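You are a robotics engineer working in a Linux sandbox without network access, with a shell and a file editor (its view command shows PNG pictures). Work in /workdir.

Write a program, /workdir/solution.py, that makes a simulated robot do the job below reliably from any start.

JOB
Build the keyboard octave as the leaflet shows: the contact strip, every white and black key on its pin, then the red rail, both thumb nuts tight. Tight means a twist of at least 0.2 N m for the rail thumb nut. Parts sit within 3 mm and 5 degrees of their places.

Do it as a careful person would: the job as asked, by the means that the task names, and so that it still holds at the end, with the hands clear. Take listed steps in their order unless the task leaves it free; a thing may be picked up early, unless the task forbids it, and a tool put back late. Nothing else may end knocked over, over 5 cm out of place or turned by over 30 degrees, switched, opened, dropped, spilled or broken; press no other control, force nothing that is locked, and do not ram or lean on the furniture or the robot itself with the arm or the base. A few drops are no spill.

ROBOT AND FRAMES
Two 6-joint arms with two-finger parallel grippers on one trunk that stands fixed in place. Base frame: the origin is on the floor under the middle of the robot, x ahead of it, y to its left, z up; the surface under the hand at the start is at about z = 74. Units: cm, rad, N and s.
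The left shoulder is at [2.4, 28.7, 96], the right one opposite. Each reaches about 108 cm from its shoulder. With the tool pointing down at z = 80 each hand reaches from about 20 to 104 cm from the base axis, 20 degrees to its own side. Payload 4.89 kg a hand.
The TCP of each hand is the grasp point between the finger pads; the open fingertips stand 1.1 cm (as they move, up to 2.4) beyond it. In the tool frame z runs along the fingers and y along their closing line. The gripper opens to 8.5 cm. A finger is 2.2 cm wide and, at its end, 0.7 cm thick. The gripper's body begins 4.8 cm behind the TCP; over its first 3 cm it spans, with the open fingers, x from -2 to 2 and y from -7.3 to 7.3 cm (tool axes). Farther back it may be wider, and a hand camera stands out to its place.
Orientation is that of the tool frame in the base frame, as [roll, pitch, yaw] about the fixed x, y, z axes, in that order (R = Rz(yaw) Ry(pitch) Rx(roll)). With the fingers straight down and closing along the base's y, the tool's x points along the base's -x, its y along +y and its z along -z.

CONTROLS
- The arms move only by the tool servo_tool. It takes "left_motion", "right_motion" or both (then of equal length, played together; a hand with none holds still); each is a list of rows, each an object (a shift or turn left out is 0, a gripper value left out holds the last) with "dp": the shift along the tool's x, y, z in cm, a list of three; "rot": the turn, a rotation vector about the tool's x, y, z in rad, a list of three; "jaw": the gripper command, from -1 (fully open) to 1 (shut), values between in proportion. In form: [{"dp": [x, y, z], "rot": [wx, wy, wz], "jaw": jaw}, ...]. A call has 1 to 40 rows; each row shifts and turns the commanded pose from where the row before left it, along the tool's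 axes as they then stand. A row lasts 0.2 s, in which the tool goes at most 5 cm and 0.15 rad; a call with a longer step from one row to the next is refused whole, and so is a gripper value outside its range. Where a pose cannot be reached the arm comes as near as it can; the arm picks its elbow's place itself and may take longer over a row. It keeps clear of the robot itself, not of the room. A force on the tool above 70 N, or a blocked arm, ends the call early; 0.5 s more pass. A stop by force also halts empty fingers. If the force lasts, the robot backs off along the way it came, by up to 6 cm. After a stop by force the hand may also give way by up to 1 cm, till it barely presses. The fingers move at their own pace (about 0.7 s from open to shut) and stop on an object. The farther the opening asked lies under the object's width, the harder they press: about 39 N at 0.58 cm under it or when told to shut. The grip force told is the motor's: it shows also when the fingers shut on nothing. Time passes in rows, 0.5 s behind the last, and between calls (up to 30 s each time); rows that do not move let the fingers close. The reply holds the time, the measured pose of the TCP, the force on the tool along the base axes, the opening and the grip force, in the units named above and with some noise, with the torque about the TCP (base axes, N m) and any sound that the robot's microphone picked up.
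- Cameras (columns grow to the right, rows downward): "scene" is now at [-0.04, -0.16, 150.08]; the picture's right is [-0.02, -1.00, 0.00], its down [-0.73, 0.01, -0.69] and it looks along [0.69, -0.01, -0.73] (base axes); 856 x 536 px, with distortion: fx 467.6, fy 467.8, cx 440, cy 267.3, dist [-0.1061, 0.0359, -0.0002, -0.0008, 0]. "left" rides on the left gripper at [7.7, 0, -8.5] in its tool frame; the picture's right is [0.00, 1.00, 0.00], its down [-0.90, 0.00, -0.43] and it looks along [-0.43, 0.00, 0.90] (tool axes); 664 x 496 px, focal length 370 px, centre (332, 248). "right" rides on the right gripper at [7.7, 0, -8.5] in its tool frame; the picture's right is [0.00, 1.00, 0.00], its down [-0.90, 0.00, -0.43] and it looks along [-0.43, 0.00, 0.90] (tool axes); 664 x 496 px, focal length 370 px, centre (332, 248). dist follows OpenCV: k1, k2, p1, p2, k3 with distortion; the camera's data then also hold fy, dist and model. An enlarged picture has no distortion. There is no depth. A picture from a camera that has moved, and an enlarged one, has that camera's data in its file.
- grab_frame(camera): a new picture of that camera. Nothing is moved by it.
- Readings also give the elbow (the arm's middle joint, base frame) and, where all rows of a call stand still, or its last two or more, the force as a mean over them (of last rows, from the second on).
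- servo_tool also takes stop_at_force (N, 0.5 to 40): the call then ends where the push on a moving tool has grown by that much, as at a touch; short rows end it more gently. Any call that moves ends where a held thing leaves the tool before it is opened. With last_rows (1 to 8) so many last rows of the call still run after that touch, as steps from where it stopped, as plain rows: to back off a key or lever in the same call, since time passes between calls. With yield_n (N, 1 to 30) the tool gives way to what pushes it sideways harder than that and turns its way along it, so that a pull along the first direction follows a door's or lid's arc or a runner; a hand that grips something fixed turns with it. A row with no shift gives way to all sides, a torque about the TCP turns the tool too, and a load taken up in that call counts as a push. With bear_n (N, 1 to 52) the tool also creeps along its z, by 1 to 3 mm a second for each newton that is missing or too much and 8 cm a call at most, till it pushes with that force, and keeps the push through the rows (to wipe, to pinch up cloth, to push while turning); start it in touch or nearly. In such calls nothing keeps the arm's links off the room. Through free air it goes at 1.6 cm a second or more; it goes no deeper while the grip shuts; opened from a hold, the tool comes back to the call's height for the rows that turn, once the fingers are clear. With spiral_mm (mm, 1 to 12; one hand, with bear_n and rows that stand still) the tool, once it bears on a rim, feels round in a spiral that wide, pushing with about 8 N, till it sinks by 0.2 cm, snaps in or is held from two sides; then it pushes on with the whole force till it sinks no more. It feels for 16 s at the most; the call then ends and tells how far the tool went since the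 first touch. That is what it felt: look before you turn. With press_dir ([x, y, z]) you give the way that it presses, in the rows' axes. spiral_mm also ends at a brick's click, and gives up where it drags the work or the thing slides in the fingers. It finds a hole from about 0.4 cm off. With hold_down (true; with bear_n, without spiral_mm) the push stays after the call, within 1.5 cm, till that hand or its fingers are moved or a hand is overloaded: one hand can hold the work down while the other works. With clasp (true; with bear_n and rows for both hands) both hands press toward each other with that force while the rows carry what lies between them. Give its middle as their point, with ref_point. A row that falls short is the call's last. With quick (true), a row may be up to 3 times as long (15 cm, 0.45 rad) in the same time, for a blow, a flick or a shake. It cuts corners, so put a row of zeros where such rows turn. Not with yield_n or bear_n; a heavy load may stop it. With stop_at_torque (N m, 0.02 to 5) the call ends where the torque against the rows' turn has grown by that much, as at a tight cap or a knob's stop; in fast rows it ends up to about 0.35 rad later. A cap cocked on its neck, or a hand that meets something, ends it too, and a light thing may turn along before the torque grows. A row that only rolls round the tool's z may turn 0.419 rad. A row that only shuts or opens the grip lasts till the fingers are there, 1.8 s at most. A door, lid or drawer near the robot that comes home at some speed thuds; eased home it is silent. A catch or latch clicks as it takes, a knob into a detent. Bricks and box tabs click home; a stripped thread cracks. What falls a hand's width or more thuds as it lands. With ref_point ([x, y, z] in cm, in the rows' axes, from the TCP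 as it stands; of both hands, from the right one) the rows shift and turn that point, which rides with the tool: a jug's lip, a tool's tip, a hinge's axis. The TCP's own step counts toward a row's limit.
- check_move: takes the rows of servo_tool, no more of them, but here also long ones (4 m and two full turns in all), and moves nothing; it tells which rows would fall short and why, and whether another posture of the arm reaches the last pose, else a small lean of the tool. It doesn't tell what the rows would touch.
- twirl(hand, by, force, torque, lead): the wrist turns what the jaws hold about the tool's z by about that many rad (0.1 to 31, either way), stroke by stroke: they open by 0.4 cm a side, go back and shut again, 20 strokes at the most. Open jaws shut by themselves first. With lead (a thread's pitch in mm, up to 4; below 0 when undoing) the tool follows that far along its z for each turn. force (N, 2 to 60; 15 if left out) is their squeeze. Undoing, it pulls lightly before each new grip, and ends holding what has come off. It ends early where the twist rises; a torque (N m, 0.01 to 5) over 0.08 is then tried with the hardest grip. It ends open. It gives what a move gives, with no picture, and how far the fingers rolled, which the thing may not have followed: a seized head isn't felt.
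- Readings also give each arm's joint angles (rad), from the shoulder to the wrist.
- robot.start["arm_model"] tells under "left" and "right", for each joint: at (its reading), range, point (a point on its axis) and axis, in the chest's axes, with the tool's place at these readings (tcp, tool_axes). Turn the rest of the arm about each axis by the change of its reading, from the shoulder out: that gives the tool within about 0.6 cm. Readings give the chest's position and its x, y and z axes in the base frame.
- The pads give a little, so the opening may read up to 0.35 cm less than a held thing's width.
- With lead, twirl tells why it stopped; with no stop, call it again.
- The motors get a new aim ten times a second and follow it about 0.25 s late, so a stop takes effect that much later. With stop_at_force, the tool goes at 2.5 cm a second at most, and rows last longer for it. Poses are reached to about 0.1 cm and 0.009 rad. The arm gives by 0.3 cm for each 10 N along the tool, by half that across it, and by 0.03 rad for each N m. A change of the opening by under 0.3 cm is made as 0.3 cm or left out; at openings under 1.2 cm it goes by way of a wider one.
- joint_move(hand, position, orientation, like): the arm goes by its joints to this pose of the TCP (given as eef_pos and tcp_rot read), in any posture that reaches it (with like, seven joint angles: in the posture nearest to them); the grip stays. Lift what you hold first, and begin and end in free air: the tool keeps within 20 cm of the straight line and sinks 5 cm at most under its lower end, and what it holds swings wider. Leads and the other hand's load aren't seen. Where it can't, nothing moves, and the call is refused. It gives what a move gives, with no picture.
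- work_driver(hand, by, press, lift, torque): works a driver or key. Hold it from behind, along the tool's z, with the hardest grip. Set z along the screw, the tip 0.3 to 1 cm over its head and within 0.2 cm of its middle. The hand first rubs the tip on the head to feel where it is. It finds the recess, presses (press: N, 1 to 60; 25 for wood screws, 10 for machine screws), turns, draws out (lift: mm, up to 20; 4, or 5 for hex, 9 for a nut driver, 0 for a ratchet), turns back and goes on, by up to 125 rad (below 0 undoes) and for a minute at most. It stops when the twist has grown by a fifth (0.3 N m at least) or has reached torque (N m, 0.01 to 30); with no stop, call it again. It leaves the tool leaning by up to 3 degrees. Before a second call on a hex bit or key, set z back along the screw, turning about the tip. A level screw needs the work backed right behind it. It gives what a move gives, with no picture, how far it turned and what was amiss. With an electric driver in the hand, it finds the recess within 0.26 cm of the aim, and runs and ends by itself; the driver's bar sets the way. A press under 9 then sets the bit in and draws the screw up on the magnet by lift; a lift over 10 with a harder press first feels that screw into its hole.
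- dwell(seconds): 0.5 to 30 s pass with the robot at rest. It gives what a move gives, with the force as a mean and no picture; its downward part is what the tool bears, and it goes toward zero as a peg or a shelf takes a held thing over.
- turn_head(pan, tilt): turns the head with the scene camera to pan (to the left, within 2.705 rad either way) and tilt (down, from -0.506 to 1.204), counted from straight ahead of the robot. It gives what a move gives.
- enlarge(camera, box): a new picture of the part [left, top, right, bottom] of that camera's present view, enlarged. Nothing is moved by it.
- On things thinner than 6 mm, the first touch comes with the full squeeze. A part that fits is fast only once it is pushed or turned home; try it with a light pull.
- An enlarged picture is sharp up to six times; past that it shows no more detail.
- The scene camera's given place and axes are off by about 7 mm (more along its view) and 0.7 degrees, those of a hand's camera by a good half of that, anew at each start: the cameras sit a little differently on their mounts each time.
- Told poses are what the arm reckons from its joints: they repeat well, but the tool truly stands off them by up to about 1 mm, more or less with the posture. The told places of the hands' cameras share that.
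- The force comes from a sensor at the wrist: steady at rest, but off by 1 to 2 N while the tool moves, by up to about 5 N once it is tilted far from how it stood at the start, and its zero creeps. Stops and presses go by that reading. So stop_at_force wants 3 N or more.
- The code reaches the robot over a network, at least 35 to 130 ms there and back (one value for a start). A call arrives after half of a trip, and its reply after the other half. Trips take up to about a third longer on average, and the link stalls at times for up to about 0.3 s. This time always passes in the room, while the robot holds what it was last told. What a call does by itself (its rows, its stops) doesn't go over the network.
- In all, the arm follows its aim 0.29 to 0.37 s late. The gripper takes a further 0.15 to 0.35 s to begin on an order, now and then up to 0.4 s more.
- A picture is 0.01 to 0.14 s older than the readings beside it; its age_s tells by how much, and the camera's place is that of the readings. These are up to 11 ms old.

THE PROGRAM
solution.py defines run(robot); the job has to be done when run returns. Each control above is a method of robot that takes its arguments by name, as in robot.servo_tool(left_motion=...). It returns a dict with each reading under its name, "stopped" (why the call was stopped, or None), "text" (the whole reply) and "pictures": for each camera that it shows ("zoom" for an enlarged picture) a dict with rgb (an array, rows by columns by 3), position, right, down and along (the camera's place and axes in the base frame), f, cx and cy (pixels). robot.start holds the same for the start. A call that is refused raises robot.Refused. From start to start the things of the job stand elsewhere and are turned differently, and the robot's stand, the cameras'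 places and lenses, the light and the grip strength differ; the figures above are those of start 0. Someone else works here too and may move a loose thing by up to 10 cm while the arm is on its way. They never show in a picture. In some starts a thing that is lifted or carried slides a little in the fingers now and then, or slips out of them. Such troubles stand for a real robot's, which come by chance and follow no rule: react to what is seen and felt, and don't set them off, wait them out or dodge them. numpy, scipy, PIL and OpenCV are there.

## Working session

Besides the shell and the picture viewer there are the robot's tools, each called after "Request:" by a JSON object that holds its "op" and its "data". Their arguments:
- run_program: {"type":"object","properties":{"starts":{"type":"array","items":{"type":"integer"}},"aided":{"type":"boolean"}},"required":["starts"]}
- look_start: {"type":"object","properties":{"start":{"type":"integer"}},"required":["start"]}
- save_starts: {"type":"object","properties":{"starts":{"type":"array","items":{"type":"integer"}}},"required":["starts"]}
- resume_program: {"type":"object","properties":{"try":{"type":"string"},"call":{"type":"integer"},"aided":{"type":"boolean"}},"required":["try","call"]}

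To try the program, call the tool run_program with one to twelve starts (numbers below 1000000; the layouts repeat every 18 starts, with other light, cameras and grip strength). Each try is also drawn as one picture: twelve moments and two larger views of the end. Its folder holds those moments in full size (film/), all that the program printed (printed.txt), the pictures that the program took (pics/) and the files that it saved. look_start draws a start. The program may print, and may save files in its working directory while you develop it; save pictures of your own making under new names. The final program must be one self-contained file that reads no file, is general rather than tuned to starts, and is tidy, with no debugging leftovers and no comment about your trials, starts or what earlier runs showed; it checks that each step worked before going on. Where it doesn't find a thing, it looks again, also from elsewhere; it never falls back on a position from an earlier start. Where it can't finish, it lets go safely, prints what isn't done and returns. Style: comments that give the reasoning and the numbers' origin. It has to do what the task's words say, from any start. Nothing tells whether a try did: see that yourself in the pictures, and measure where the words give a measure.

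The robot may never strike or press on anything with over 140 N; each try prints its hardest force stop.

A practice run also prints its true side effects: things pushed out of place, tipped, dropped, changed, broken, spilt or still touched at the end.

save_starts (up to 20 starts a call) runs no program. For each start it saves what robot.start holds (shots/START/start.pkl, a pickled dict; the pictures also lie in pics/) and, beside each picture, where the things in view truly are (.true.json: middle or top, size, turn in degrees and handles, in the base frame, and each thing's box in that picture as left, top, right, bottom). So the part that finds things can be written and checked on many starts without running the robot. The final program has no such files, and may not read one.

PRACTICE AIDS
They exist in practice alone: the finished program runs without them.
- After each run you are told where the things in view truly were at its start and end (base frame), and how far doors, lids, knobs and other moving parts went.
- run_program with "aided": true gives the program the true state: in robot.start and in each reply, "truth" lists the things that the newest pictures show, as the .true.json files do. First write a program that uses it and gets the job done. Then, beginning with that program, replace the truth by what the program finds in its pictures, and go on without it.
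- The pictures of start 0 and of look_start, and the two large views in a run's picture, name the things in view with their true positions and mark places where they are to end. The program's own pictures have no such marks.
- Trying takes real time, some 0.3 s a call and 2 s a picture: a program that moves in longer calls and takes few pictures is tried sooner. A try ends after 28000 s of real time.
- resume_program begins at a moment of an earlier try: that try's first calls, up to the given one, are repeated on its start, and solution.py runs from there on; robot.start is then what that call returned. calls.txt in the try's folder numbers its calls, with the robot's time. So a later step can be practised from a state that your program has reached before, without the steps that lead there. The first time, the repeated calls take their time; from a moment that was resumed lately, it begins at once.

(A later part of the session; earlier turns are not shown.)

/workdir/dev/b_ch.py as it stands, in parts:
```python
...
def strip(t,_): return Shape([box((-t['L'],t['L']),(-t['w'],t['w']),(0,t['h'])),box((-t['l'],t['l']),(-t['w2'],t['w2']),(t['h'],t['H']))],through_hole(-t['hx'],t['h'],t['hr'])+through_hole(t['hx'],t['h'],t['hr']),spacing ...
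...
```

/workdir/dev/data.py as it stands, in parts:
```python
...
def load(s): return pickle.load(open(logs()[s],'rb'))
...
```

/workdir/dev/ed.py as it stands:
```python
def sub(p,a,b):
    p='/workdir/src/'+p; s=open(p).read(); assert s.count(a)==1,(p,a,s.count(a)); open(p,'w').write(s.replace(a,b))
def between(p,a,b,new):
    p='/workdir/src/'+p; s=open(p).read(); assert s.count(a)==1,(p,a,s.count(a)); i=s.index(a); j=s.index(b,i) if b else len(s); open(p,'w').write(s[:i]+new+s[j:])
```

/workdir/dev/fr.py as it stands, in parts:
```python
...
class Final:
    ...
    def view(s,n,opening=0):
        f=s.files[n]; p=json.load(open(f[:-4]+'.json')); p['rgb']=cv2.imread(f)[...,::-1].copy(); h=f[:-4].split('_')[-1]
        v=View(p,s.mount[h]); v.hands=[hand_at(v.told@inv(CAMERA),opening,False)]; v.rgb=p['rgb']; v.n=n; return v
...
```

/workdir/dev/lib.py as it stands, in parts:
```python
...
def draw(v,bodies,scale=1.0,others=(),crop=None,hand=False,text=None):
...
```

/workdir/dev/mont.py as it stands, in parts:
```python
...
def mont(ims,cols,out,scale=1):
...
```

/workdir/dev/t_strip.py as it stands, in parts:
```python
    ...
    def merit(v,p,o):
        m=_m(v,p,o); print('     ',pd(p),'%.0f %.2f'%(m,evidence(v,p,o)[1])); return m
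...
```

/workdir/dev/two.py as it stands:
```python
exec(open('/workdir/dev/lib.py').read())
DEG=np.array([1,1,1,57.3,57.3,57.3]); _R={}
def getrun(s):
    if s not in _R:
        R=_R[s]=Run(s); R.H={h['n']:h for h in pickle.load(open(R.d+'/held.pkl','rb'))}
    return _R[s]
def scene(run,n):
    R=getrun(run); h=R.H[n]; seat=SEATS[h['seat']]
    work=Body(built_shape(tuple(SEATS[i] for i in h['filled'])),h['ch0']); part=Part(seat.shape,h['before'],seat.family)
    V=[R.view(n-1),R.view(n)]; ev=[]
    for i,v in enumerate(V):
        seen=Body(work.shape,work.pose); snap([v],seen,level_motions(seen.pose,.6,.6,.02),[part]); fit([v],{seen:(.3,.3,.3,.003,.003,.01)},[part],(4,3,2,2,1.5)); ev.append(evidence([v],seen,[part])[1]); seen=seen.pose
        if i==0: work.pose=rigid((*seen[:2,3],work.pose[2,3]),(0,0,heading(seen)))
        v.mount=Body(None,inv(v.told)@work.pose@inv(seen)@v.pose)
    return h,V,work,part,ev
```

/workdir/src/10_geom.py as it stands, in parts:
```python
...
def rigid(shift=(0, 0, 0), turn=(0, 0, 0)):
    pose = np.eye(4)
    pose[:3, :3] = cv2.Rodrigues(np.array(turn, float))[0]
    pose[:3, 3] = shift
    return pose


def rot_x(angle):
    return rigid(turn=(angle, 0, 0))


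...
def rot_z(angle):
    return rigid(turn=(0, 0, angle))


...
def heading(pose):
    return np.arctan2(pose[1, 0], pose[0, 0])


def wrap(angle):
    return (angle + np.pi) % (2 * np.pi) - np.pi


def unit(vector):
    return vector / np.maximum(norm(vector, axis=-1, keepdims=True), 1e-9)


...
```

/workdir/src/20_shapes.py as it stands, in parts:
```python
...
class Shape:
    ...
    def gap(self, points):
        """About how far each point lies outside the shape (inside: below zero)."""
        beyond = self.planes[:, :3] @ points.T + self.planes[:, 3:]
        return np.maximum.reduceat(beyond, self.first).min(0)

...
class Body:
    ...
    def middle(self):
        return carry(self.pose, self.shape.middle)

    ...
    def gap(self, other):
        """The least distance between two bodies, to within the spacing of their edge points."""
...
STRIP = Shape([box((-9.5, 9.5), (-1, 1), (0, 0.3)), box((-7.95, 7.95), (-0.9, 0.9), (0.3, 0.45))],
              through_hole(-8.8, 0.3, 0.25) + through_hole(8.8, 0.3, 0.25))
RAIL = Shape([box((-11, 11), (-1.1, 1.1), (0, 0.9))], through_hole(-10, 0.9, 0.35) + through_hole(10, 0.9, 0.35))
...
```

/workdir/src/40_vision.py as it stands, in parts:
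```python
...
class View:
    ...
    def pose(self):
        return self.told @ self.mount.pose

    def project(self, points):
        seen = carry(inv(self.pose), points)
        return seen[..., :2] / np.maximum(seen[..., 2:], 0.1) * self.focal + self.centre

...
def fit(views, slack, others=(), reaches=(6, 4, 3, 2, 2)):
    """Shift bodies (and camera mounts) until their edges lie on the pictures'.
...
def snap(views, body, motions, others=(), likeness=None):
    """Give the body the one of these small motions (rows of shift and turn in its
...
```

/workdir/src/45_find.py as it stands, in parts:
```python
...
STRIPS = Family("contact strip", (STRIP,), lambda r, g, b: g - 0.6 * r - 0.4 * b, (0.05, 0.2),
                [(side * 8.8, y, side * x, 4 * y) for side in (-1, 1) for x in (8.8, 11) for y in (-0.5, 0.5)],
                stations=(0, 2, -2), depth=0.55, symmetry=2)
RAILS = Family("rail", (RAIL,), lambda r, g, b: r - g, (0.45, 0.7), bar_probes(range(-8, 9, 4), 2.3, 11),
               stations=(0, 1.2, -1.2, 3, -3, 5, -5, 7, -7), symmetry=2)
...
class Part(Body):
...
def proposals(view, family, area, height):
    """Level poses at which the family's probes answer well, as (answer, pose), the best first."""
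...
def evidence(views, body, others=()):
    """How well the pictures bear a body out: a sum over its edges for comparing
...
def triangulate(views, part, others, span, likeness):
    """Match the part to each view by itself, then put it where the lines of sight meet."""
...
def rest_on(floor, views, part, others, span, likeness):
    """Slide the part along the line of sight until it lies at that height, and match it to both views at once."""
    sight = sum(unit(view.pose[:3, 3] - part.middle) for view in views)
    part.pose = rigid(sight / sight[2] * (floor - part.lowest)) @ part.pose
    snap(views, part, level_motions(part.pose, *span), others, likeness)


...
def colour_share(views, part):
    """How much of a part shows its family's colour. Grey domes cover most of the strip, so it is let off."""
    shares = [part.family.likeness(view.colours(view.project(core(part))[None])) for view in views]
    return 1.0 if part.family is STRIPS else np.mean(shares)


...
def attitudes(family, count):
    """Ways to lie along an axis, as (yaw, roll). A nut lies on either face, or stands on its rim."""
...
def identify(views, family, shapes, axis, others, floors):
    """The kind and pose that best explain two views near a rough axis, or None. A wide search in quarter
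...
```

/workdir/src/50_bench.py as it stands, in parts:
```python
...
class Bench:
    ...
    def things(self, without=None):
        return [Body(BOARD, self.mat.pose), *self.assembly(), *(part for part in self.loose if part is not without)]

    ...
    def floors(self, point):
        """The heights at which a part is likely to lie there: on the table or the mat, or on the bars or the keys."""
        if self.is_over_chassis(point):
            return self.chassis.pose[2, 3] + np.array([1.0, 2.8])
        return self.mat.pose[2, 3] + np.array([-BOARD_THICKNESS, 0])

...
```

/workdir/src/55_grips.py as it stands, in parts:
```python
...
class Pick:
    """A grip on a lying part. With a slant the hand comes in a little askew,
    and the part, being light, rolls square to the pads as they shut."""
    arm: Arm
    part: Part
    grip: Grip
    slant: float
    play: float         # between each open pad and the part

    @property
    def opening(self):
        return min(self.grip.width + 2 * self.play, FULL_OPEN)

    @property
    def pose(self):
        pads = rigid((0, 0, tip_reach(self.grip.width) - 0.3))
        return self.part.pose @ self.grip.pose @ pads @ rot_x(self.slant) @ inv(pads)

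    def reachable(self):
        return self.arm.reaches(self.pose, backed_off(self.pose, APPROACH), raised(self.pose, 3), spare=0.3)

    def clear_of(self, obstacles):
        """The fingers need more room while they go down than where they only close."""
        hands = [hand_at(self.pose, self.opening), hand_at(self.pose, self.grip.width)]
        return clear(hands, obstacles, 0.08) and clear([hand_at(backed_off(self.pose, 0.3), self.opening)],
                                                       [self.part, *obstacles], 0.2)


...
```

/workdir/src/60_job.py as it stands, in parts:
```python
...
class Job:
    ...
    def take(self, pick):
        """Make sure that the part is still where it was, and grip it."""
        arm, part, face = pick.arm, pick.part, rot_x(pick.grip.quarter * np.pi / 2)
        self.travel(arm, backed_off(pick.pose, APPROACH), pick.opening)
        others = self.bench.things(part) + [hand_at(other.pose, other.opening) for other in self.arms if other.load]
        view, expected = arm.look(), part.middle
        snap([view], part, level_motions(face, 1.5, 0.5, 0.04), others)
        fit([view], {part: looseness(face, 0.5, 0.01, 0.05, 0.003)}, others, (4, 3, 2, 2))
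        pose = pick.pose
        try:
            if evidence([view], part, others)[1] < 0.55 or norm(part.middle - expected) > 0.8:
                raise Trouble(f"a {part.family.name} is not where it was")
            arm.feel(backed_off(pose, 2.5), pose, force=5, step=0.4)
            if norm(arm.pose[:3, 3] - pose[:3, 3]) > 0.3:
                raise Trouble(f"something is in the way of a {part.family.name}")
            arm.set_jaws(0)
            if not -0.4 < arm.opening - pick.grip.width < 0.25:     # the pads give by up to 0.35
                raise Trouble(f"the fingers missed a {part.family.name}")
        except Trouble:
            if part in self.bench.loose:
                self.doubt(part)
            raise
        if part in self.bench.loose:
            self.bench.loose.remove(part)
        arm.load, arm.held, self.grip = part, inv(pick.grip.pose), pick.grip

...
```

```bash
cd /workdir && cat > dev/t_x.py <<'EOF'
exec(open('/workdir/dev/fr.py').read())
for run in sys.argv[1:]:
    R=Final(run); B=R.B; S=[p for p in B.loose if p.family is STRIPS][0]; L=[p for p in B.loose if p.family is RAILS][0]
    print(run,'strip',S.middle,'rail',L.middle)
    for n in sorted(R.files):
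        if 80<n<135:
            if 'zoom' in R.files[n] or 'scene' in R.files[n]: print(n,'zoom'); continue
            v=R.view(n); ray=v.pose[:3,:3]@unit(np.array([0,-.2,1])); o=v.pose[:3,3]
            print(n,R.files[n][-9:],'cam',o.round(1),'strip px',v.project(S.middle).round(0),'d %.1f'%norm(o-S.middle),'rail px',v.project(L.middle).round(0),'d %.1f'%norm(o-L.middle))
EOF
OMP_NUM_THREADS=1 python dev/t_x.py 020_start1013 020_start1014
```

```text
020_start1013 strip [90.    34.5   76.325] rail [96.   34.5  76.55]
81 right.png cam [83.6 -2.5 96.3] strip px [849. 135.] d 42.6 rail px [765. 208.] d 43.8
83 right.png cam [ 88.2 -21.5  96.4] strip px [1162.  143.] d 59.5 rail px [1043.  220.] d 59.9
86 right.png cam [ 57.8  -6.5 100.3] strip px [144. 538.] d 57.4 rail px [ 95. 548.] d 60.9
88 right.png cam [ 78.3 -11.5 100.4] strip px [329. 532.] d 53.2 rail px [279. 541.] d 54.8
92 _left.png cam [60.2 -2.2 99.3] strip px [739. 436.] d 52.5 rail px [712. 480.] d 56.1
94 _left.png cam [60.7 19.2 99.4] strip px [500. 433.] d 40.3 rail px [488. 478.] d 44.8
97 _left.png cam [70.8 17.7 99.4] strip px [630. 285.] d 34.4 rail px [628. 350.] d 37.9
99 _left.png cam [77.4 37.9 99.4] strip px [335. 275.] d 26.5 rail px [356. 341.] d 29.6
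102 _left.png cam [ 78.6  40.1 100.6] strip px [502. 171.] d 27.4 rail px [594. 174.] d 30.2
104 _left.png cam [ 96.1  41.3 102.1] strip px [164. 174.] d 27.4 rail px [256. 174.] d 26.5
106 _left.png cam [ 84.6  40.6 101.5] strip px [406. 172.] d 26.4 rail px [494. 177.] d 28.1
108 _left.png cam [ 98.5  41.2 103.6] strip px [ 53. 166.] d 29.3 rail px [158. 162.] d 27.9
111 _left.png cam [71.3 26.5 99.5] strip px [435. 339.] d 30.9 rail px [428. 398.] d 34.7
113 _left.png cam [71.3 47.7 99.4] strip px [162. 338.] d 32.5 rail px [175. 396.] d 36.1
116 _left.png cam [72.2 31.8 99.4] strip px [350. 329.] d 29.2 rail px [344. 389.] d 33.1
118 _left.png cam [71.1 53.3 99.3] strip px [ 70. 324.] d 35.2 rail px [ 85. 384.] d 38.6
121 _left.png cam [89.9 27.8 91.5] strip px [330. 237.] d 16.6 rail px [195. 239.] d 17.5
127 zoom
130 _left.png cam [ 79.1  40.7 100.5] strip px [500. 177.] d 27.3 rail px [594. 179.] d 30.0
132 _left.png cam [ 96.1  40.9 102.3] strip px [164. 170.] d 27.4 rail px [256. 167.] d 26.5
134 _left.png cam [90.2 26.8 91.7] strip px [336. 257.] d 17.2 rail px [205. 259.] d 18.0
020_start1014 strip [85.    19.5   76.325] rail [91.   19.5  76.55]
83 right.png cam [ 81.9 -13.   98. ] strip px [882. 172.] d 39.2 rail px [821. 264.] d 40.0
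85 right.png cam [ 83.8 -33.   98. ] strip px [1210.  164.] d 56.8 rail px [1116.  256.] d 57.2
88 right.png cam [70.5 -8.  99.6] strip px [1061. -516.] d 38.8 rail px [1157. -397.] d 41.3
90 right.png cam [ 51.2 -17.9  99.5] strip px [1697. -536.] d 55.5 rail px [1748. -415.] d 59.3
94 _left.png cam [58.1 -5.2 99.2] strip px [451. 468.] d 43.1 rail px [421. 505.] d 47.0
96 _left.png cam [50.  14.5 99.7] strip px [231. 461.] d 42.4 rail px [213. 498.] d 47.3
99 _left.png cam [ 79.5  25.5 101.9] strip px [405. 170.] d 26.8 rail px [492. 173.] d 28.4
101 _left.png cam [ 95.1  28.1 103.5] strip px [ 53. 171.] d 30.2 rail px [154. 168.] d 28.6
103 _left.png cam [ 73.7  25.3 100.9] strip px [493. 172.] d 27.6 rail px [583. 175.] d 30.4
105 _left.png cam [ 93.9  26.7 101.5] strip px [159. 170.] d 27.7 rail px [250. 171.] d 26.2
108 _left.png cam [66.2 11.7 99.5] strip px [428. 333.] d 30.9 rail px [420. 391.] d 34.7
110 _left.png cam [66.  32.9 99.8] strip px [162. 340.] d 33.0 rail px [175. 397.] d 36.6
113 _left.png cam [67.  17.1 99.7] strip px [345. 328.] d 29.6 rail px [339. 387.] d 33.4
115 _left.png cam [65.5 38.6 99.7] strip px [ 70. 329.] d 35.9 rail px [ 85. 388.] d 39.4
118 _left.png cam [59.5 24.8 99.7] strip px [289. 400.] d 35.0 rail px [296. 448.] d 39.4
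120 _left.png cam [61.2 46.1 99.7] strip px [ 43. 398.] d 42.7 rail px [ 67. 447.] d 46.2
123 _left.png cam [84.5 12.6 91.7] strip px [321. 236.] d 16.9 rail px [188. 239.] d 17.9
129 zoom
132 _left.png cam [ 74.4  25.8 100.8] strip px [488. 173.] d 27.4 rail px [579. 174.] d 30.1
134 _left.png cam [ 94.1  26.5 101.6] strip px [158. 176.] d 27.7 rail px [248. 174.] d 26.2
```

```bash
cd /workdir && cat > dev/t_x.py <<'EOF'
exec(open('/workdir/dev/fr.py').read())
def pd(p): return p and '%s h%.0f r%.0f p%.0f'%(p.middle.round(2),np.degrees(heading(p.pose)),np.degrees(p.roll),np.degrees(np.arcsin(p.pose[2,0])))
rng=np.random.default_rng(0); ims=[]
for run,ns in (('020_start1013',(102,104)),('020_start1014',(103,105))):
    R=Final(run); B=R.B; S=[p for p in B.loose if p.family is STRIPS][0]; B.loose.remove(S)
    V=[R.view(n) for n in ns]; print(run,S.middle)
    for k in range(10):
        x,y,z=S.middle+np.r_[rng.normal(size=2)*.4,0]; seen=[]
        for v in V:
            pr=proposals(v,STRIPS,(x-15,x+15,y-15,y+15),76.3); seen.append(pr[0][1])
        turn = heading(seen[0]) + wrap(2 * (heading(seen[1]) - heading(seen[0]))) / 4
        axis = rigid((seen[0][:3, 3] + seen[1][:3, 3]) / 2, (0, 0, turn))
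        near=[t for t in B.things() if t.gap(Body(STRIP,axis))<4 and (k%2 or t.shape is not RAIL)]
        p=identify(V,STRIPS,[STRIP],axis,near,B.floors(axis[:3,3])); print('  ',[s[:2,3].round(1) for s in seen],round(np.degrees(turn)),'->',pd(p),p and '%.0f %.2f'%(merit(V,p,near),evidence(V,p,near)[1]))
    ims+=[draw(v,[p],1.5,near,crop=300) for v in V]
mont(ims,2,'/workdir/pics/strip.png')
EOF
OMP_NUM_THREADS=1 python dev/t_x.py
```

```text
020_start1013 [90.    34.5   76.325]
   [array([90.1, 34.2]), array([90.1, 34.2])] 92 -> [89.99 34.45 76.52] h90 r-10 p0 1116 0.99
   [array([90. , 34.3]), array([90. , 34.3])] 92 -> [89.99 35.52 76.54] h90 r-10 p0 990 0.94
   [array([90. , 34.4]), array([90. , 34.1])] 92 -> [89.99 34.45 76.52] h90 r-10 p0 1114 0.99
   [array([90. , 34.4]), array([90. , 34.4])] 92 -> [89.99 34.46 76.52] h90 r-10 p0 1112 0.99
   [array([90. , 34.2]), array([90. , 34.2])] 92 -> [89.99 34.45 76.52] h90 r-10 p0 1116 0.99
   [array([90. , 34.3]), array([90. , 34.3])] 92 -> [89.99 34.45 76.52] h90 r-10 p0 1116 0.99
   [array([90.1, 34.2]), array([90.1, 34.2])] 92 -> [89.99 34.45 76.52] h90 r-10 p0 1116 0.99
   [array([90. , 34.2]), array([90. , 34.2])] 92 -> [89.99 34.45 76.52] h90 r-10 p0 1114 0.99
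   [array([90. , 34.4]), array([90. , 34.4])] 92 -> [89.99 34.45 76.52] h90 r-10 p0 1115 0.99
   [array([90.2, 34.4]), array([89.9, 34.2])] 90 -> [89.99 35.52 76.54] h90 r-10 p0 989 0.94
020_start1014 [85.    19.5   76.325]
   [array([84.9, 19.3]), array([84.9, 19.3])] 92 -> [84.88 20.52 76.43] h90 r-8 p-0 1076 0.95
   [array([85. , 19.4]), array([85. , 19.1])] 90 -> [84.88 19.48 76.43] h90 r-8 p-0 1174 0.99
   [array([84.9, 19.3]), array([84.9, 19.3])] 90 -> [84.88 19.48 76.43] h90 r-8 p-0 1171 0.99
   [array([85. , 19.4]), array([85. , 19.1])] 90 -> [84.88 19.48 76.43] h90 r-8 p-0 1177 0.99
   [array([84.8, 19.3]), array([84.8, 19.1])] 90 -> [84.88 19.48 76.43] h90 r-8 p-0 1170 0.98
   [array([84.8, 19.4]), array([84.8, 19.2])] 90 -> [84.88 19.48 76.43] h90 r-8 p-0 1177 0.99
   [array([84.9, 19.2]), array([84.9, 19.2])] 90 -> [84.88 19.48 76.43] h90 r-8 p-0 1177 0.99
   [array([84.8, 19.4]), array([84.8, 19.1])] 90 -> [84.88 19.48 76.43] h90 r-8 p-0 1177 0.99
   [array([85. , 19.2]), array([85. , 19.2])] 90 -> [84.88 19.48 76.43] h90 r-8 p-0 1170 0.98
   [array([84.8, 19.3]), array([84.8, 19.1])] 90 -> [84.88 19.48 76.43] h90 r-8 p-0 1168 0.98
```

View /workdir/pics/strip.png

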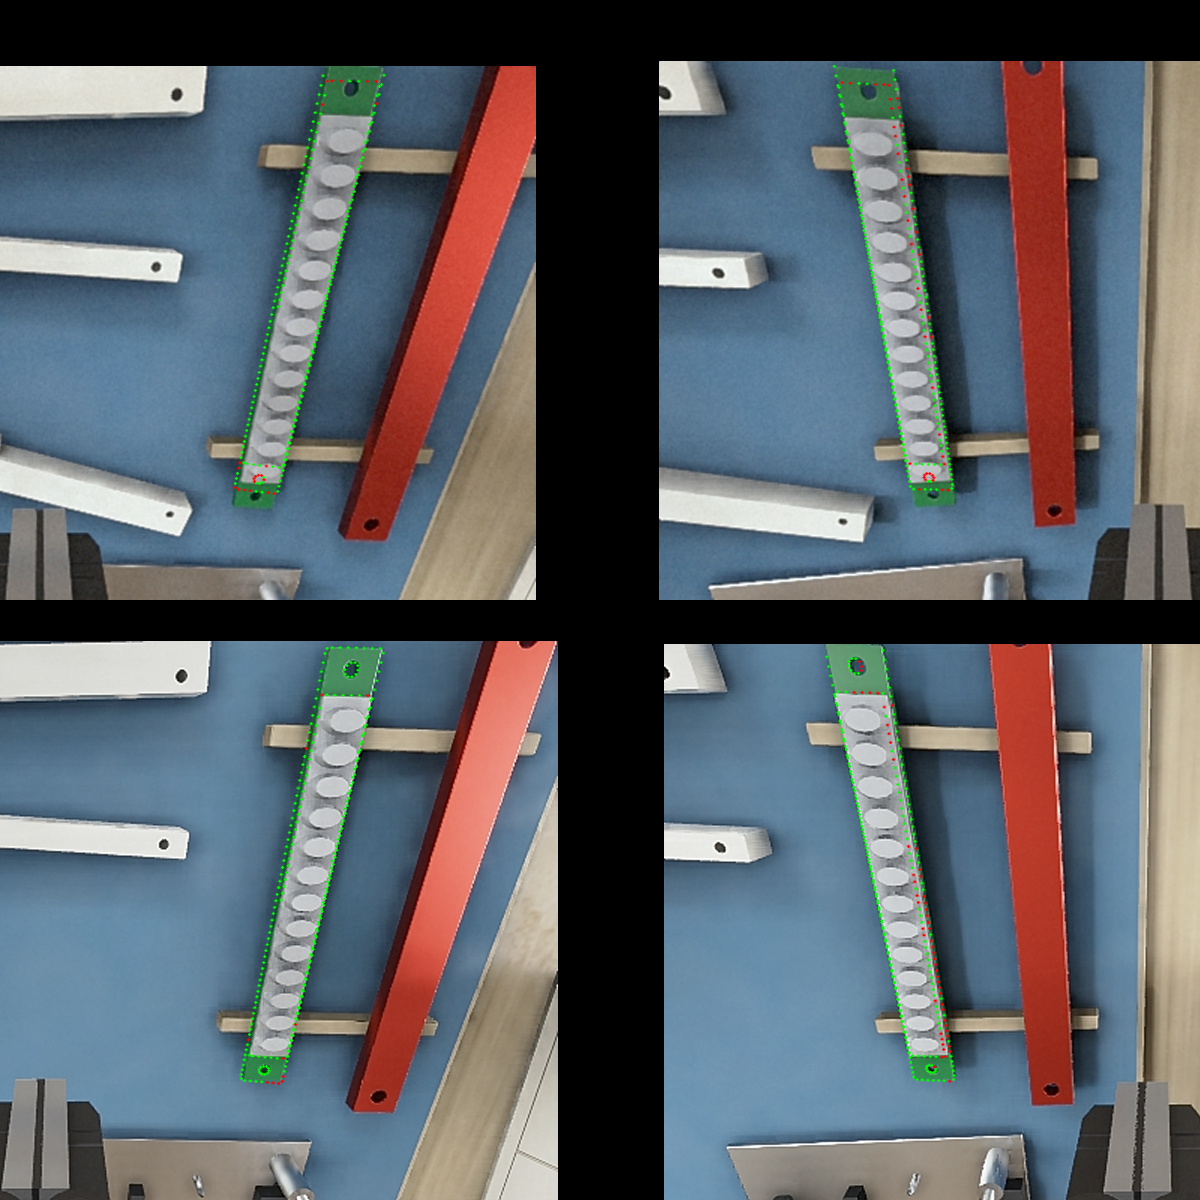

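```bash
cd /workdir && for d in runs/01[0-9]_* runs/02*; do n=$(grep -c . $d/printed.txt); s=$(grep -i "Setback\|again" $d/printed.txt | cut -c1-110 | sort | uniq -c | tr '\n' '|'); [ -n "$s" ] && echo "$d $s"; done; cat dev/t_id.py | head -40
```

```text
runs/013_start0       7 Trying again: a contact strip is not where it was|
runs/014_start0       1 Trying again: a white key is not where it was|      6 Trying again: the rail does not go onto its pins|
runs/014_start1       1 Trying again: no part can be gripped as it lies|      1 Trying again: the contact strip did not go down|
runs/014_start5       1 Trying again: the black key A sharp does not go onto its pins|      1 Trying again: the black key D sharp does not go onto its pins|      3 Trying again: the black key G sharp does not go onto its pins|      1 Trying again: the rail did not go down|      1 Trying again: the rail does not go onto its pins|
runs/015_start0       1 spiral (-0.3, 0.2) -> [-0.26 -0.02 -1.65] [-0.6, -0.1, 0.1] 7.5s open 2.00 | stopped in row 2 (left hand): it |      1 spiral (0, -0.25) -> [-0.18 -0.03 -1.9 ] [-0.9, 0.3, 2.3] 6.4s open 2.00 | stopped in row 2 (left hand): it sa|      1 spiral (0.25, 0) -> [ 0.05  0.11 -1.38] [-0.5, -1.2, 1.4] 5.9s open 2.00 | stopped in row 2 (left hand): it sa|
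runs/016_start14       4 Setback: no part can be gripped as it lies|      1 Setback: the black key A sharp does not go onto its pins|      1 Setback: the fingers missed a white key|      2 Setback: the right arm did not arrive: stopped in row 3 (right hand): the held thing left the tool; the comman|      1 Setback: the right arm did not arrive: stopped in row 5 (right hand): the held thing left the tool; the comman|
runs/016_start18       1 Setback: the black key G sharp has slid too far in the fingers|      1 Setback: the fingers missed a black key|      1 Setback: the right arm did not arrive: stopped in row 3 (right hand): the held thing left the tool; the comman|     12 Setback: the right thumb nut does not get tight|
runs/016_start3       6 Setback: no part can be gripped as it lies|      1 Setback: something is in the way of a white key|      1 Setback: the fingers missed a black key|
runs/016_start37      12 Setback: a move was refused: row 1 steps farther than a row can; nothing moved|      1 Setback: the black key C sharp does not go onto its pins|      1 Setback: the black key G sharp does not go onto its pins|      1 Setback: the rail has slid too far in the fingers|
runs/016_start41       1 Setback: the chassis is not where it was|      1 Setback: the right thumb nut did not go down|      6 Setback: the right thumb nut does not get tight|
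runs/016_start8      48 Looking again: a hand camera's views of the chassis do not agree|     12 Setback: the chassis was not found|
runs/017_start21       2 Setback: a black key is not where it was|      1 Setback: no part can be gripped as it lies|      4 Setback: the black key C sharp has slid too far in the fingers|      1 Setback: the black key G sharp does not go onto its pins|      4 Setback: the black key G sharp has slid too far in the fingers|      1 Setback: the right arm did not arrive: stopped in row 11 (right hand): the held thing left the tool; the comma|
runs/017_start26       1 Setback: the black key A sharp has slid too far in the fingers|      1 Setback: the black key C sharp has slid too far in the fingers|      1 Setback: the black key G sharp has slid too far in the fingers|
runs/017_start33       1 Setback: no part can be gripped as it lies|      1 Setback: the black key G sharp has slid too far in the fingers|
runs/017_start50       2 Setback: a thumb nut is not where it was|      7 Setback: a thumb nut is nowhere to be seen|      1 Setback: a white key is not where it was|      1 Setback: the black key D sharp does not go onto its pins|      8 Setback: the black key D sharp has slid too far in the fingers|      1 Setback: the black key F sharp has slid too far in the fingers|      3 Setback: the black key G sharp has slid too far in the fingers|      1 Setback: the right arm did not arrive: stopped in row 6 (right hand): the held thing left the tool; the comman|      1 Setback: the thumb nut in the hand does not look right|
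runs/017_start55       2 Setback: the black key F sharp has slid too far in the fingers|      1 Setback: the black key G sharp does not go onto its pins|      5 Setback: the black key G sharp has slid too far in the fingers|      1 Setback: the left arm did not arrive: stopped in row 3 (left hand): the held thing left the tool; the commande|      1 Setback: the left arm did not arrive: stopped in row 7 (left hand): the held thing left the tool; the commande|      9 Setback: the left thumb nut did not go down|
runs/017_start59       5 Setback: the black key F sharp has slid too far in the fingers|      1 Setback: the black key G sharp has slid too far in the fingers|
runs/018_start55       1 Setback: a thumb nut is not where it was|
runs/019_start20       1 Setback: the fingers missed a white key|
runs/019_start25       1 Setback: the black key D sharp has slid too far in the fingers|
runs/019_start29       1 Setback: the black key C sharp has slid too far in the fingers|
runs/019_start30       1 Setback: the fingers missed a white key|
runs/020_start1003       1 Setback: a white key is not where it was|      1 Setback: the right arm did not arrive: stopped in row 6 (right hand): the held thing left the tool; the comman|
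runs/020_start1005       1 Setback: a white key is not where it was|      4 Setback: the fingers missed a white key|
runs/020_start1008       1 Setback: the black key A sharp has slid too far in the fingers|      1 Setback: the black key G sharp has slid too far in the fingers|      1 Setback: the right arm did not arrive: stopped in row 13 (right hand): the held thing left the tool; the comma|
runs/020_start1010       1 Setback: the left arm did not arrive: stopped in row 3 (left hand): the held thing left the tool; the commande|
runs/020_start1012       1 Setback: the right arm did not arrive: stopped in row 1 (right hand): the held thing left the tool; the comman|
runs/020_start1013       1 Setback: a contact strip is not where it was|
runs/020_start1014       1 Setback: a contact strip is not where it was|
exec(open('/workdir/dev/two.py').read())
import sys
FAM={f.name:f for f in STEPS}
class FakeJob(Job):
    def __init__(s,bench,views): s.bench=bench; s.views=list(views); s.doubted=[]
    def nearest_arm(s,p):
        class A: side=1; radial=lambda s,p:0.
        return A()
    def hand_view(s,*a,**k): return s.views.pop(0)
def replay(c):
    R=getrun(c['run']); B=R.bench(c['n']); fam=FAM[c['family']]
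    later=[int(f.split('state')[-1][:-4]) for f in glob.glob(R.d+'/state*.pkl')]; later=[k for k in later if k>=c['n']]
    if later and not B.loose: B.loose=R.bench(min(later)).loose[:0]
    B.loose=[p for p in B.loose if not(p.family is fam and norm(p.middle[:2]-c['spot'])<3)]
    B.filled=[s for s in B.filled if not(s.family is fam is NUTS and norm(B.in_seat(s).middle[:2]-c['spot'])<2)]
    V=[R.view(k) for k in c['shots']]; J=FakeJob(B,V); before=list(B.loose)
    p=np.r_[c['spot'],0]; z=TABLE_Z+2.3 if not B.is_over_chassis(p) else B.chassis.pose[2,3]+3.5
    x=R.pose(c['shots'][0],R.cam[c['shots'][0]])[0]
    t=time.process_time(); J.inspect(fam,rigid((*c['spot'],z),(0,0,heading(x)))); t=time.process_time()-t
    new=[p for p in B.loose if p not in before]
    return (new[0] if new else None),V,B,t
_id=identify; LAST={}
def identify(v,f,sh,a,o,fl):
    r=_id(v,f,sh,a,o,fl); LAST['b']=r and round(evidence(v,r,o)[1],2); LAST['a']=r and round(float(np.mean([f.likeness(w.colours(w.project(carry(r.pose,.6*r.shape.hull+.4*r.shape.middle))[None])) for w in v])),2); return r
def pd(p): return p and '%s%s %s h%.0f r%.0f p%.0f'%(p.family.name,p.family.shapes.index(p.shape),p.middle.round(2),np.degrees(heading(p.pose)),np.degrees(p.roll),np.degrees(np.arcsin(p.pose[2,0])))
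if __name__=='__main__':
    C=pickle.load(open(sys.argv[1],'rb')); kind=sys.argv[2]; k,m=int(sys.argv[3]),int(sys.argv[4]); only=len(sys.argv)>5
    good=0;tt=[];BK={}
    for c in [c for c in C if kind in c['family']][k::m]:
        wasok=c['est'] and norm(c['est'][1]-c['true'][1])<.45 and not('nut' in c['family'] and c['true'][3]>20)
        if only and wasok: continue
        p,V,B,t=replay(c); tt.append(t)
        ok=p and c['true'] and norm(p.middle-c['true'][1])<.45 and abs(np.degrees(np.arccos(p.pose[2,2]))-c['true'][3])<8
        if ok and wasok and p.family.symmetry==1: ok=abs(wrap(heading(p.pose)-np.radians(c['est'][2])))<.1 and c['est'][0]==pd(p)[:len(c['est'][0])]
        good+=bool(ok)
        if ok: BK.setdefault(c['family'],[]).append((LAST['b'],LAST['a']))
        if not ok or not wasok: print('OK ' if ok else '?? ',c['run'],c['n'],c['spot'],'|',pd(p),LAST,'| was',c['est'] and c['est'][1:],'| true',c['true'] and c['true'][1:],flush=True)
    print('good',good,'of',len(tt),'time',np.mean(tt),np.max(tt))
    for f,b in BK.items(): b=np.array(b); print(f,len(b),'backed',np.sort(b[:,0])[:6],'alike',np.sort(b[:,1])[:4])
```

```bash
cd /workdir && for d in runs/0*; do [ -f $d/trace.txt ] && grep -B3 -i "left the\|no longer\|slipped\|leaves" $d/trace.txt | grep -i "take \|insert\|put_down\|stop" | tail -3 | sed "s|^|$d |" | cut -c1-190; done | head -60
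```

```text
runs/016_start14 [422 784]    stopped stopped in row 3 (right hand): the held thing left the tool; the commanded pose is now the measured one [104.18, -10.53, 78.97] [-1.8, -0.4, 1.6]
runs/016_start14 [433 809] take black key0 [103.52 -10.67  74.48] h79 r90 p-0 r x-1.3 z3.72 lean-0.00 fl0 sl0.00 pl0.60 w7.55
runs/016_start14 [438 824]    stopped stopped in row 3 (right hand): the held thing left the tool; the commanded pose is now the measured one [104.63, -12.24, 78.6] [-1.6, -0.3, 1.2]
runs/016_start18 [504 916]    stopped stopped in row 8 (left hand): the held thing left the tool; the commanded pose is now the measured one [87.39, 8.98, 82.05] [-0.1, 0.3, -0.3]
runs/016_start18 [554 1003]    stopped stopped in row 7 (left hand): the held thing left the tool; the commanded pose is now the measured one [87.46, 9.09, 81.99] [0.9, -0.5, -0.4]
runs/016_start18 [604 1088]    stopped stopped in row 6 (left hand): the held thing left the tool; the commanded pose is now the measured one [87.42, 9.0, 82.08] [0.2, -0.6, 0.6]
runs/016_start3 [361 660] take black key0 [83.97 -3.09 77.36] h180 r-58 p0 r x-1.3 z3.20 lean-0.00 fl0 sl0.12 pl0.60 w7.45
runs/016_start3 [365 700]    stopped stopped in row 1 (right hand): the held thing left the tool; the commanded pose is now the measured one [85.61, -4.58, 80.86] [-0.4, -0.1, 3.8]
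runs/016_start37 [643 1072]    stopped stopped in row 7 (left hand): the held thing left the tool; the commanded pose is now the measured one [87.38, 23.65, 81.85] [-0.2, 3.3, 0.1]
runs/016_start37 [655 1099]    stopped stopped in row 18 (left hand): the held thing left the tool; the commanded pose is now the measured one [87.44, 23.68, 81.86] [0.5, 0.7, 0.3]
runs/016_start37 [782 1342]    stopped stopped in row 1 (left hand): the held thing left the tool; the commanded pose is now the measured one [87.78, 23.85, 81.99] [3.1, 3.9, 0.7]
runs/016_start41 [4169 6276]    stopped stopped in row 8 (right hand): the held thing left the tool; the commanded pose is now the measured one [91.72, -1.31, 82.2] [1.5, 1.5, 2.2]
runs/016_start41 [4211 6332]    stopped stopped in row 11 (right hand): the held thing left the tool; the commanded pose is now the measured one [91.65, -0.94, 82.13] [1.6, 1.5, 1.2]
runs/016_start41 [4261 6407]    stopped stopped in row 9 (right hand): the held thing left the tool; the commanded pose is now the measured one [91.69, -1.22, 82.16] [1.9, 0.5, 0.9]
runs/017_start21 [287 509]    stop row 11 (right hand): the held thing left the tool; the commanded [83.17, 0.35, 84.34] [0.1, -1.4, -0.6]
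runs/017_start21 [287 509]   ! go the right arm did not arrive: stopped in row 11 (right hand): the held thing left the tool; the commanded pose is now the measured one
runs/017_start21 [287 509]   ! insert the right arm did not arrive: stopped in row 11 (right hand): the held thing left the tool; the commanded pose is now the measured one
runs/017_start50 [861 1548]    stop row 6 (right hand): the held thing left the tool; the commanded  [79.04, -20.4, 82.49] [0.9, -0.5, 1.3]
runs/017_start50 [861 1548]   ! go the right arm did not arrive: stopped in row 6 (right hand): the held thing left the tool; the commanded pose is now the measured one
runs/017_start50 [861 1548]   ! insert the right arm did not arrive: stopped in row 6 (right hand): the held thing left the tool; the commanded pose is now the measured one
runs/017_start55 [666 1186]   ! insert the left arm did not arrive: stopped in row 7 (left hand): the held thing left the tool; the commanded pose is now the measured one
runs/017_start55 [745 1327] take thumb nut0 [87.43 23.96 79.71] h-2 r-2 p4 l x-0.0 z0.51 lean-0.15 fl0 sl0.00 pl0.60 w2.48
runs/017_start55 [750 1354]    stop row 3 (left hand): the held thing left the tool; the commanded p [87.59, 24.02, 84.89] [-0.3, -0.3, -0.8]
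```

```bash
cd /workdir && cp -r src src_v1 && cat > dev/tmp.py <<'EOF'
from ed import *
sub('60_job.py',"""            if not -0.4 < arm.opening - pick.grip.width < 0.25:     # the pads give by up to 0.35
""","""            # The pads give by up to 0.35, and a part that stays askew between them is wider.
            if not -0.4 < arm.opening - pick.grip.width < 0.25 + part.family.depth * abs(pick.slant):
""")
sub('55_grips.py',"""    \"\"\"A grip on a lying part. With a slant the hand comes in a little askew,
    and the part, being light, rolls square to the pads as they shut.\"\"\"
""","""    \"\"\"A grip on a lying part. With a slant the hand comes in a little askew
    about the part's length, which lets a finger pass something beside it.\"\"\"
""")
sub('45_find.py',"stations=(0, 2, -2), depth=0.55, symmetry=2)","stations=(0, 2, -2), depth=0.5, symmetry=2)")
EOF
cd dev && python tmp.py && cd .. && sed -n '/^def identify/,/^def blueness/p' src/45_find.py; ls dev/*.pkl; cat dev/s_insp.py | head -20; grep -c . runs/019_start20/trace.txt; sed -n 1,60p runs/019_start20/trace.txt | cut -c1-220
```

```text
def identify(views, family, shapes, axis, others, floors):
    """The kind and pose that best explain two views near a rough axis, or None. A wide search in quarter
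    turns comes first, then narrower ones in twelfths, each about the best so far, until one fits well."""
    merits = {}
    for count, span, likeness, starts in ((4, (2, 1.5, 0.25), family.likeness, [None, *floors]),
                                          (12, (0.9, 0.8, 0.06), None, [None]),
                                          (12, (1.2, 1.2, 0.2), family.likeness, [None]),
                                          (12, (0.6, 0.6, 0.1), None, [None])):
        for shape, (yaw, roll), floor in itertools.product(shapes, attitudes(family, count), starts):
            part = Part(shape, axis @ rot_z(yaw) @ rot_x(roll) @ rigid(-shape.middle), family)
            if floor is None:
                triangulate(views, part, others, span, likeness)
            else:
                rest_on(floor, views, part, others, span, likeness)
            fit(views, {part: [1, 1, 1, 0.15, 0.1, 0.1]}, others)
            merits[part] = merit(views, part, others)
        best = max(merits, key=merits.get)
        axis, backed = best.axis, evidence(views, best, others)[1]
        if count > 4 and backed > 0.85:
            break
    return best if merits[best] > 0 and backed > 0.65 and colour_share(views, best) > 0.5 else None


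def blueness(colours):
dev/cal.pkl
dev/cal2.pkl
dev/ch.pkl
dev/held.pkl
dev/insp.pkl
dev/samples.pkl
import re,sys,glob,numpy as np
np.set_printoptions(precision=2,suppress=True,linewidth=200)
tot=0;bad=0
for d in sorted(sum((glob.glob('runs/'+p) for p in sys.argv[1:]),[])):
    try: L=open(d+'/trace.txt').read().splitlines()
    except: continue
    for l in L:
        if '] inspect' not in l: continue
        tot+=1
        m=re.search(r"-> \[\('(.*?) \[(.*?)\] (.*?)', 'true (.*?) \[(.*?)\] (.*?)'",l)
        if not m:
            if l.endswith('-> []'): print(d[5:],l[:70])
            continue
        a=np.array(m.group(2).split(),float); b=np.array(m.group(5).split(','),float)
        if np.linalg.norm(a-b)>0.45: bad+=1; print(d[5:],l[:190])
print(tot,bad)
202
[10 17]    stop row 18 (left hand): the force on the tool changed by as much as  [82.63, 7.09, 78.09] [-0.5, -0.1, 1.3]
[11 18] sounded [80.92  5.33 75.65] [81.02  4.06 75.72]
[28 45] bench [81.04  4.04 75.66] -0.003 [79.08  3.98 75.06] [array([-0.1 , -0.09, -0.45, -0.33,  0.19, -0.38]), array([ 0.12,  0.19, -0.24,  0.1 ,  0.31,  0.26])] [-0.36 -0.48 -0.69 -0.23  0.86 -0.14]
[28 45] state saved; filled 0
[28 45] survey contact strip
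[34 58] inspect black key [ 76.08 -39.52] -> [('black key0 [ 77.44 -39.96  75.46] h160 r0 p-0', 'true loose black  [77.4, -40.0, 75.4] yaw70.0 tilt0')]
[38 66] inspect black key [ 88.08 -37.52] -> [('black key0 [ 90.32 -38.58  74.56] h-155 r-90 p-0', 'true loose black  [90.3, -38.6, 74.6] yaw-24.0 tilt90')]
[42 74] inspect thumb nut [ 68.58 -30.27] -> [('thumb nut0 [ 69.   -30.45  75.71] h-6 r0 p-0', 'true rail thumb n [69.0, -30.5, 75.7] yaw-90.0 tilt0')]
[46 79] inspect thumb nut [ 75.58 -30.27] -> [('thumb nut0 [ 76.03 -30.45  75.71] h-7 r0 p-0', 'true rail thumb n [76.0, -30.5, 75.7] yaw-90.0 tilt0')]
[50 86] inspect black key [ 86.83 -27.52] -> [('black key0 [ 86.91 -27.59  76.51] h57 r0 p-0', 'true loose black  [86.9, -27.7, 76.5] yaw-32.0 tilt0')]
[54 94] inspect white key [ 72.33 -23.77] -> [('white key0 [ 72.02 -23.95  75.96] h2 r0 p0', 'true right notche [72.0, -24.0, 76.0] yaw-88.0 tilt0')]
[58 110] inspect black key [ 89.08 -17.02] -> [('black key0 [ 89.51 -17.08  76.51] h151 r0 p-0', 'true loose black  [89.4, -17.2, 76.5] yaw61.0 tilt0')]
[62 121] inspect white key [ 72.33 -12.77] -> [('white key1 [ 72.03 -12.96  75.96] h3 r0 p-0', 'true twice notche [72.0, -13.0, 76.0] yaw-87.0 tilt0')]
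[66 138] inspect black key [94.33 -4.02] -> [('black key0 [94.6  -3.4  76.51] h43 r0 p0', 'true loose black  [94.6, -3.5, 76.5] yaw-47.0 tilt0')]
[70 146] inspect white key [59.58 -3.27] -> [('white key1 [59.25 -3.48 75.7 ] h-157 r0 p-6', 'true twice notche [59.2, -3.6, 75.7] yaw113.0 tilt6')]
[75 164] inspect white key [72.08 26.48] -> [('white key2 [71.9  26.53 75.96] h2 r0 p0', 'true left notched [72.0, 26.5, 76.0] yaw-88.0 tilt0')]
[79 180] inspect contact strip [85.08 29.48] -> [('contact strip0 [84.87 29.57 76.34] h90 r0 p-0', 'true contact stri [85.0, 29.5, 76.6] yaw-90.0 tilt0')]
[83 184] inspect rail [91.33 29.73] -> [('rail0 [90.9  29.65 76.56] h90 r0 p0', 'true red hinge ra [91.0, 29.5, 76.5] yaw-90.0 tilt0')]
[87 190] inspect white key [72.08 32.23] -> [('white key1 [71.9  32.04 75.96] h-2 r0 p0', 'true twice notche [72.0, 32.0, 76.0] yaw-92.0 tilt0')]
[91 208] inspect white key [72.33 37.98] -> [('white key0 [71.91 37.53 75.96] h3 r0 p-0', 'true right notche [72.0, 37.5, 76.0] yaw-87.0 tilt0')]
[95 222] inspect white key [75.33 46.73] -> [('white key2 [75.81 46.86 74.91] h-179 r0 p0', 'true left notched [75.9, 46.8, 74.9] yaw91.0 tilt0')]
[95 222]  missing [0, 0, 0, 0, 0] mat [78.98  4.04 75.08]
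[95 222] state saved; filled 0
[95 222] take contact strip0 [84.87 29.57 76.34] h90 r0 p-0 l x0.0 z-0.10 lean0.00 fl0 sl0.00 pl0.60 w2.00
[99 241]   took: refit [-0.04 -0.12  0.01 -0.01 -0.23  0.09] open 1.99 off [ 0.05 -0.1  -0.01  0.08  0.12 -0.23] true contact stri [85.1, 29.5, 76.6] yaw-90.0 tilt0
[100 243] insert contact strip [1.7 0.  0. ]
[103 246]   load [ 0.06  0.04  0.09  0.16  0.08 -0.08] ev [0.82 0.69 0.94 0.91] REL [-0.06  0.06  3.68 -0.48  0.19 -0.1 ] ch [80.99  3.98] -0.1 open 1.99 [82.7, 4.0, 79.7] yaw-90.0 tilt1
[107 251]   load [ 0.04  0.09  0.1   0.21  0.15 -0.09] ev [0.83 0.38 0.93 0.93] REL [-0.03 -0.02  0.32 -0.04  0.17 -0.07] ch [80.97  3.97] -0.1 open 1.99 [82.7, 3.9, 76.3] yaw-90.0 tilt0
[111 258]    stop row 10 (left hand): the force on the tool changed by as much as  [82.76, 3.98, 79.02] [-0.2, 0.2, 1.3]
[112 259]   pressed 0.54
[112 259] state saved; filled 1
[112 259] take white key1 [ 72.03 -12.96  75.96] h3 r0 p-0 r x1.0 z1.05 lean0.00 fl0 sl0.00 pl0.60 w1.09
[117 271]   ! take the fingers missed a white key
[117 271]   took: refit [ 0.01  0.03  0.01 -0.   -0.03 -0.03] open 0.00 off [ 0.01 -0.01  0.01 -0.09  0.14 -0.22] true twice notche [79.2, -19.7, 76.0] yaw-91.0 tilt0
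[117 271] recover
[122 278]   chassis [80.97  3.97]
[122 278] state saved; filled 1
[122 278] survey white key
[126 285] inspect white key [ 72.04 -12.93] -> []
[132 314] inspect white key [ 79.48 -19.46] -> [('white key1 [ 79.25 -19.62  75.98] h-1 r0 p0', 'true twice notche [79.2, -19.7, 76.0] yaw-91.0 tilt0')]
[132 314]  missing [0, 0, 0, 0, 0] mat [78.98  4.04 75.08]
[132 314] state saved; filled 1
[132 314] take white key1 [59.25 -3.48 75.7 ] h-157 r0 p-6 l x1.0 z1.05 lean0.00 fl0 sl0.00 pl0.60 w1.09
[137 338]   took: refit [-0.01 -0.09  0.01  0.01 -0.07  0.05] open 1.13 off [ 0.03  0.06 -0.    0.07  0.15  0.32] true twice notche [59.2, -3.5, 75.7] yaw113.0 tilt6
[138 339] insert white key A [ 0.   -4.71  1.  ]
[141 344]   load [-0.09  0.04  0.04  0.04  0.16 -0.04] ev [0.98 0.54 0.89 0.86] REL [-0.04  0.05  3.8   0.02 -0.13  0.19] ch [80.91  4.05] -0.0 open 1.13 81.0, -0.6, 81.3] yaw-90.0 tilt3
[145 350]   load [-0.06  0.07 -0.02 -0.02  0.23 -0.01] ev [0.99 0.73 0.86 0.84] REL [ 0.04 -0.04  0.08  0.01  0.34 -0.15] ch [80.9   4.05] -0.1 open 1.13 81.1, -0.8, 77.6] yaw-90.0 tilt2
[149 358]    stop row 13 (left hand): the force on the tool changed by as much as  [81.96, -0.69, 80.88] [-0.1, 0.5, 1.4]
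[150 359]   pressed 0.05
[150 359] state saved; filled 2
[150 359] take white key1 [ 79.25 -19.62  75.98] h-1 r0 p0 r x1.0 z1.05 lean0.00 fl0 sl0.00 pl0.60 w1.09
[155 373]   took: refit [ 0.02  0.02  0.01 -0.    0.01 -0.03] open 1.13 off [-0.05  0.16 -0.   -0.21  0.1   0.06] true twice notche [79.3, -19.4, 76.0] yaw-91.0 tilt0
[156 375] insert white key G [ 0.   -2.36  1.  ]
[159 378]   load [ 0.01  0.08  0.01 -0.38  0.23 -0.19] ev [0.97 1.   0.88 0.84] REL [-0.28  0.12  3.77 -0.28  0.34 -0.13] ch [81.07  4.1 ] -0.2 open 1.08 [80.7, 1.8, 81.3] yaw-90.0 tilt0
[161 382]    stop row 9 (right hand): the force on the tool changed by as much as  [82.06, 1.63, 81.86] [0.2, -0.6, 1.6]
[163 382]   load [-0.03  0.1   0.01 -0.03  0.4  -0.2 ] ev [1.   1.   0.85 0.82] REL [-0.02  0.03  1.77  0.18  0.4   0.17] ch [81.06  4.07] -0.1 open 1.08 [81.0, 1.6, 79.3] yaw-90.0 tilt0
[166 384]   load [-0.01  0.1   0.01 -0.05  0.37 -0.19] ev [1.   1.   0.89 0.85] REL [ 0.01 -0.    2.57  0.67 -0.14  0.2 ] ch [81.06  4.03] -0.1 open 1.08 [81.0, 1.5, 80.1] yaw-90.0 tilt0
[170 390]   load [-0.04  0.09 -0.04 -0.45 -0.07 -0.1 ] ev [1.   0.99 0.85 0.9 ] REL [ 0.04  0.03  0.26 -0.65 -0.59 -0.17] ch [81.04  4.03] -0.0 open 1.08 [81.1, 1.6, 77.8] yaw-90.0 tilt1
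[174 397]    stop row 13 (right hand): the force on the tool changed by as much as [82.05, 1.53, 80.88] [0.9, 0.0, 0.9]
[175 398]   pressed 0.05
```

```bash
cd /workdir && cat > dev/tmp.py <<'EOF'
from ed import *
between('45_find.py',"def identify(","def blueness",'''def identify(views, family, shapes, axis, others, floors):
    """The kind and pose that best explain two views near a rough axis, or None. A wide search in quarter
    turns comes first, then narrower ones in twelfths, each about the best so far, until one fits well."""
    merits = {}

    def weigh(guess):
        """Fit one more guess, and give the best so far."""
        fit(views, {guess: [1, 1, 1, 0.15, 0.1, 0.1]}, others)
        merits[guess] = merit(views, guess, others)
        return max(merits, key=merits.get)

    for count, span, likeness, starts in ((4, (2, 1.5, 0.25), family.likeness, [None, *floors]),
                                          (12, (0.9, 0.8, 0.06), None, [None]),
                                          (12, (1.2, 1.2, 0.2), family.likeness, [None]),
                                          (12, (0.6, 0.6, 0.1), None, [None])):
        for shape, (yaw, roll), floor in itertools.product(shapes, attitudes(family, count), starts):
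            part = Part(shape, axis @ rot_z(yaw) @ rot_x(roll) @ rigid(-shape.middle), family)
            if floor is None:
                triangulate(views, part, others, span, likeness)
            else:
                rest_on(floor, views, part, others, span, likeness)
            best = weigh(part)
        # Long edges fit anywhere along a part, so its place lengthwise gets a search of its own.
        slid = Part(best.shape, best.pose, family)
        snap(views, slid, np.outer(np.linspace(-2, 2, 41), (1, 0, 0, 0, 0, 0)), others)
        best = weigh(slid)
        axis, backed = best.axis, evidence(views, best, others)[1]
        if count > 4 and backed > 0.85:
            break
    return best if merits[best] > 0 and backed > 0.65 and colour_share(views, best) > 0.5 else None


''')
EOF
cd dev && python tmp.py && cd .. && OMP_NUM_THREADS=1 python dev/t_x.py | awk '{print $(NF-7),$(NF-6),$(NF-5),$(NF-4),$(NF-3),$(NF-2),$(NF-1),$NF}'; python -c "
import pickle,collections
C=pickle.load(open('/workdir/dev/insp.pkl','rb')); print(len(C),collections.Counter(c['family'] for c in C))"
```

```text
317 Counter({'black key': 143, 'white key': 79, 'thumb nut': 74, 'rail': 11, 'contact strip': 10})awk: cmd. line:1: (FILENAME=- FNR=1) fatal: attempt to access field -3
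```

```bash
cd /workdir && export OMP_NUM_THREADS=1; (python dev/t_id.py dev/insp.pkl "" 0 2 > /tmp/id0.txt 2>&1 &) ; python dev/t_x.py | sed 's/.*->//' ; (python dev/t_id.py dev/insp.pkl "" 1 2 > /tmp/id1.txt 2>&1 &)
```

```text
020_start1013 [90.    34.5   76.325]
 [89.99 34.45 76.52] h90 r-10 p0 1116 0.99
 [89.99 34.46 76.52] h90 r-10 p0 1116 0.99
 [89.99 34.45 76.52] h90 r-10 p0 1114 0.99
 [89.99 34.46 76.52] h90 r-10 p0 1115 0.99
 [89.99 34.45 76.52] h90 r-10 p0 1113 0.99
 [89.99 34.46 76.52] h90 r-10 p0 1113 0.99
 [89.99 34.45 76.52] h90 r-10 p0 1116 0.99
 [89.99 34.45 76.52] h90 r-10 p0 1114 0.99
 [89.99 34.45 76.52] h90 r-10 p0 1116 0.99
 [89.99 34.46 76.52] h90 r-10 p0 1113 0.99
020_start1014 [85.    19.5   76.325]
 [84.88 19.48 76.43] h90 r-8 p-0 1180 0.99
 [84.88 19.48 76.43] h90 r-8 p-0 1180 0.99
 [84.88 19.48 76.43] h90 r-8 p-0 1177 0.99
 [84.88 19.48 76.43] h90 r-8 p-0 1178 0.99
 [84.88 19.48 76.43] h90 r-8 p-0 1180 0.99
 [84.88 19.48 76.43] h90 r-8 p-0 1177 0.99
 [84.88 19.48 76.43] h90 r-8 p-0 1177 0.99
 [84.88 19.48 76.43] h90 r-8 p-0 1181 0.99
 [84.88 19.48 76.43] h90 r-8 p-0 1180 0.99
 [84.88 19.48 76.43] h90 r-8 p-0 1178 0.99
```

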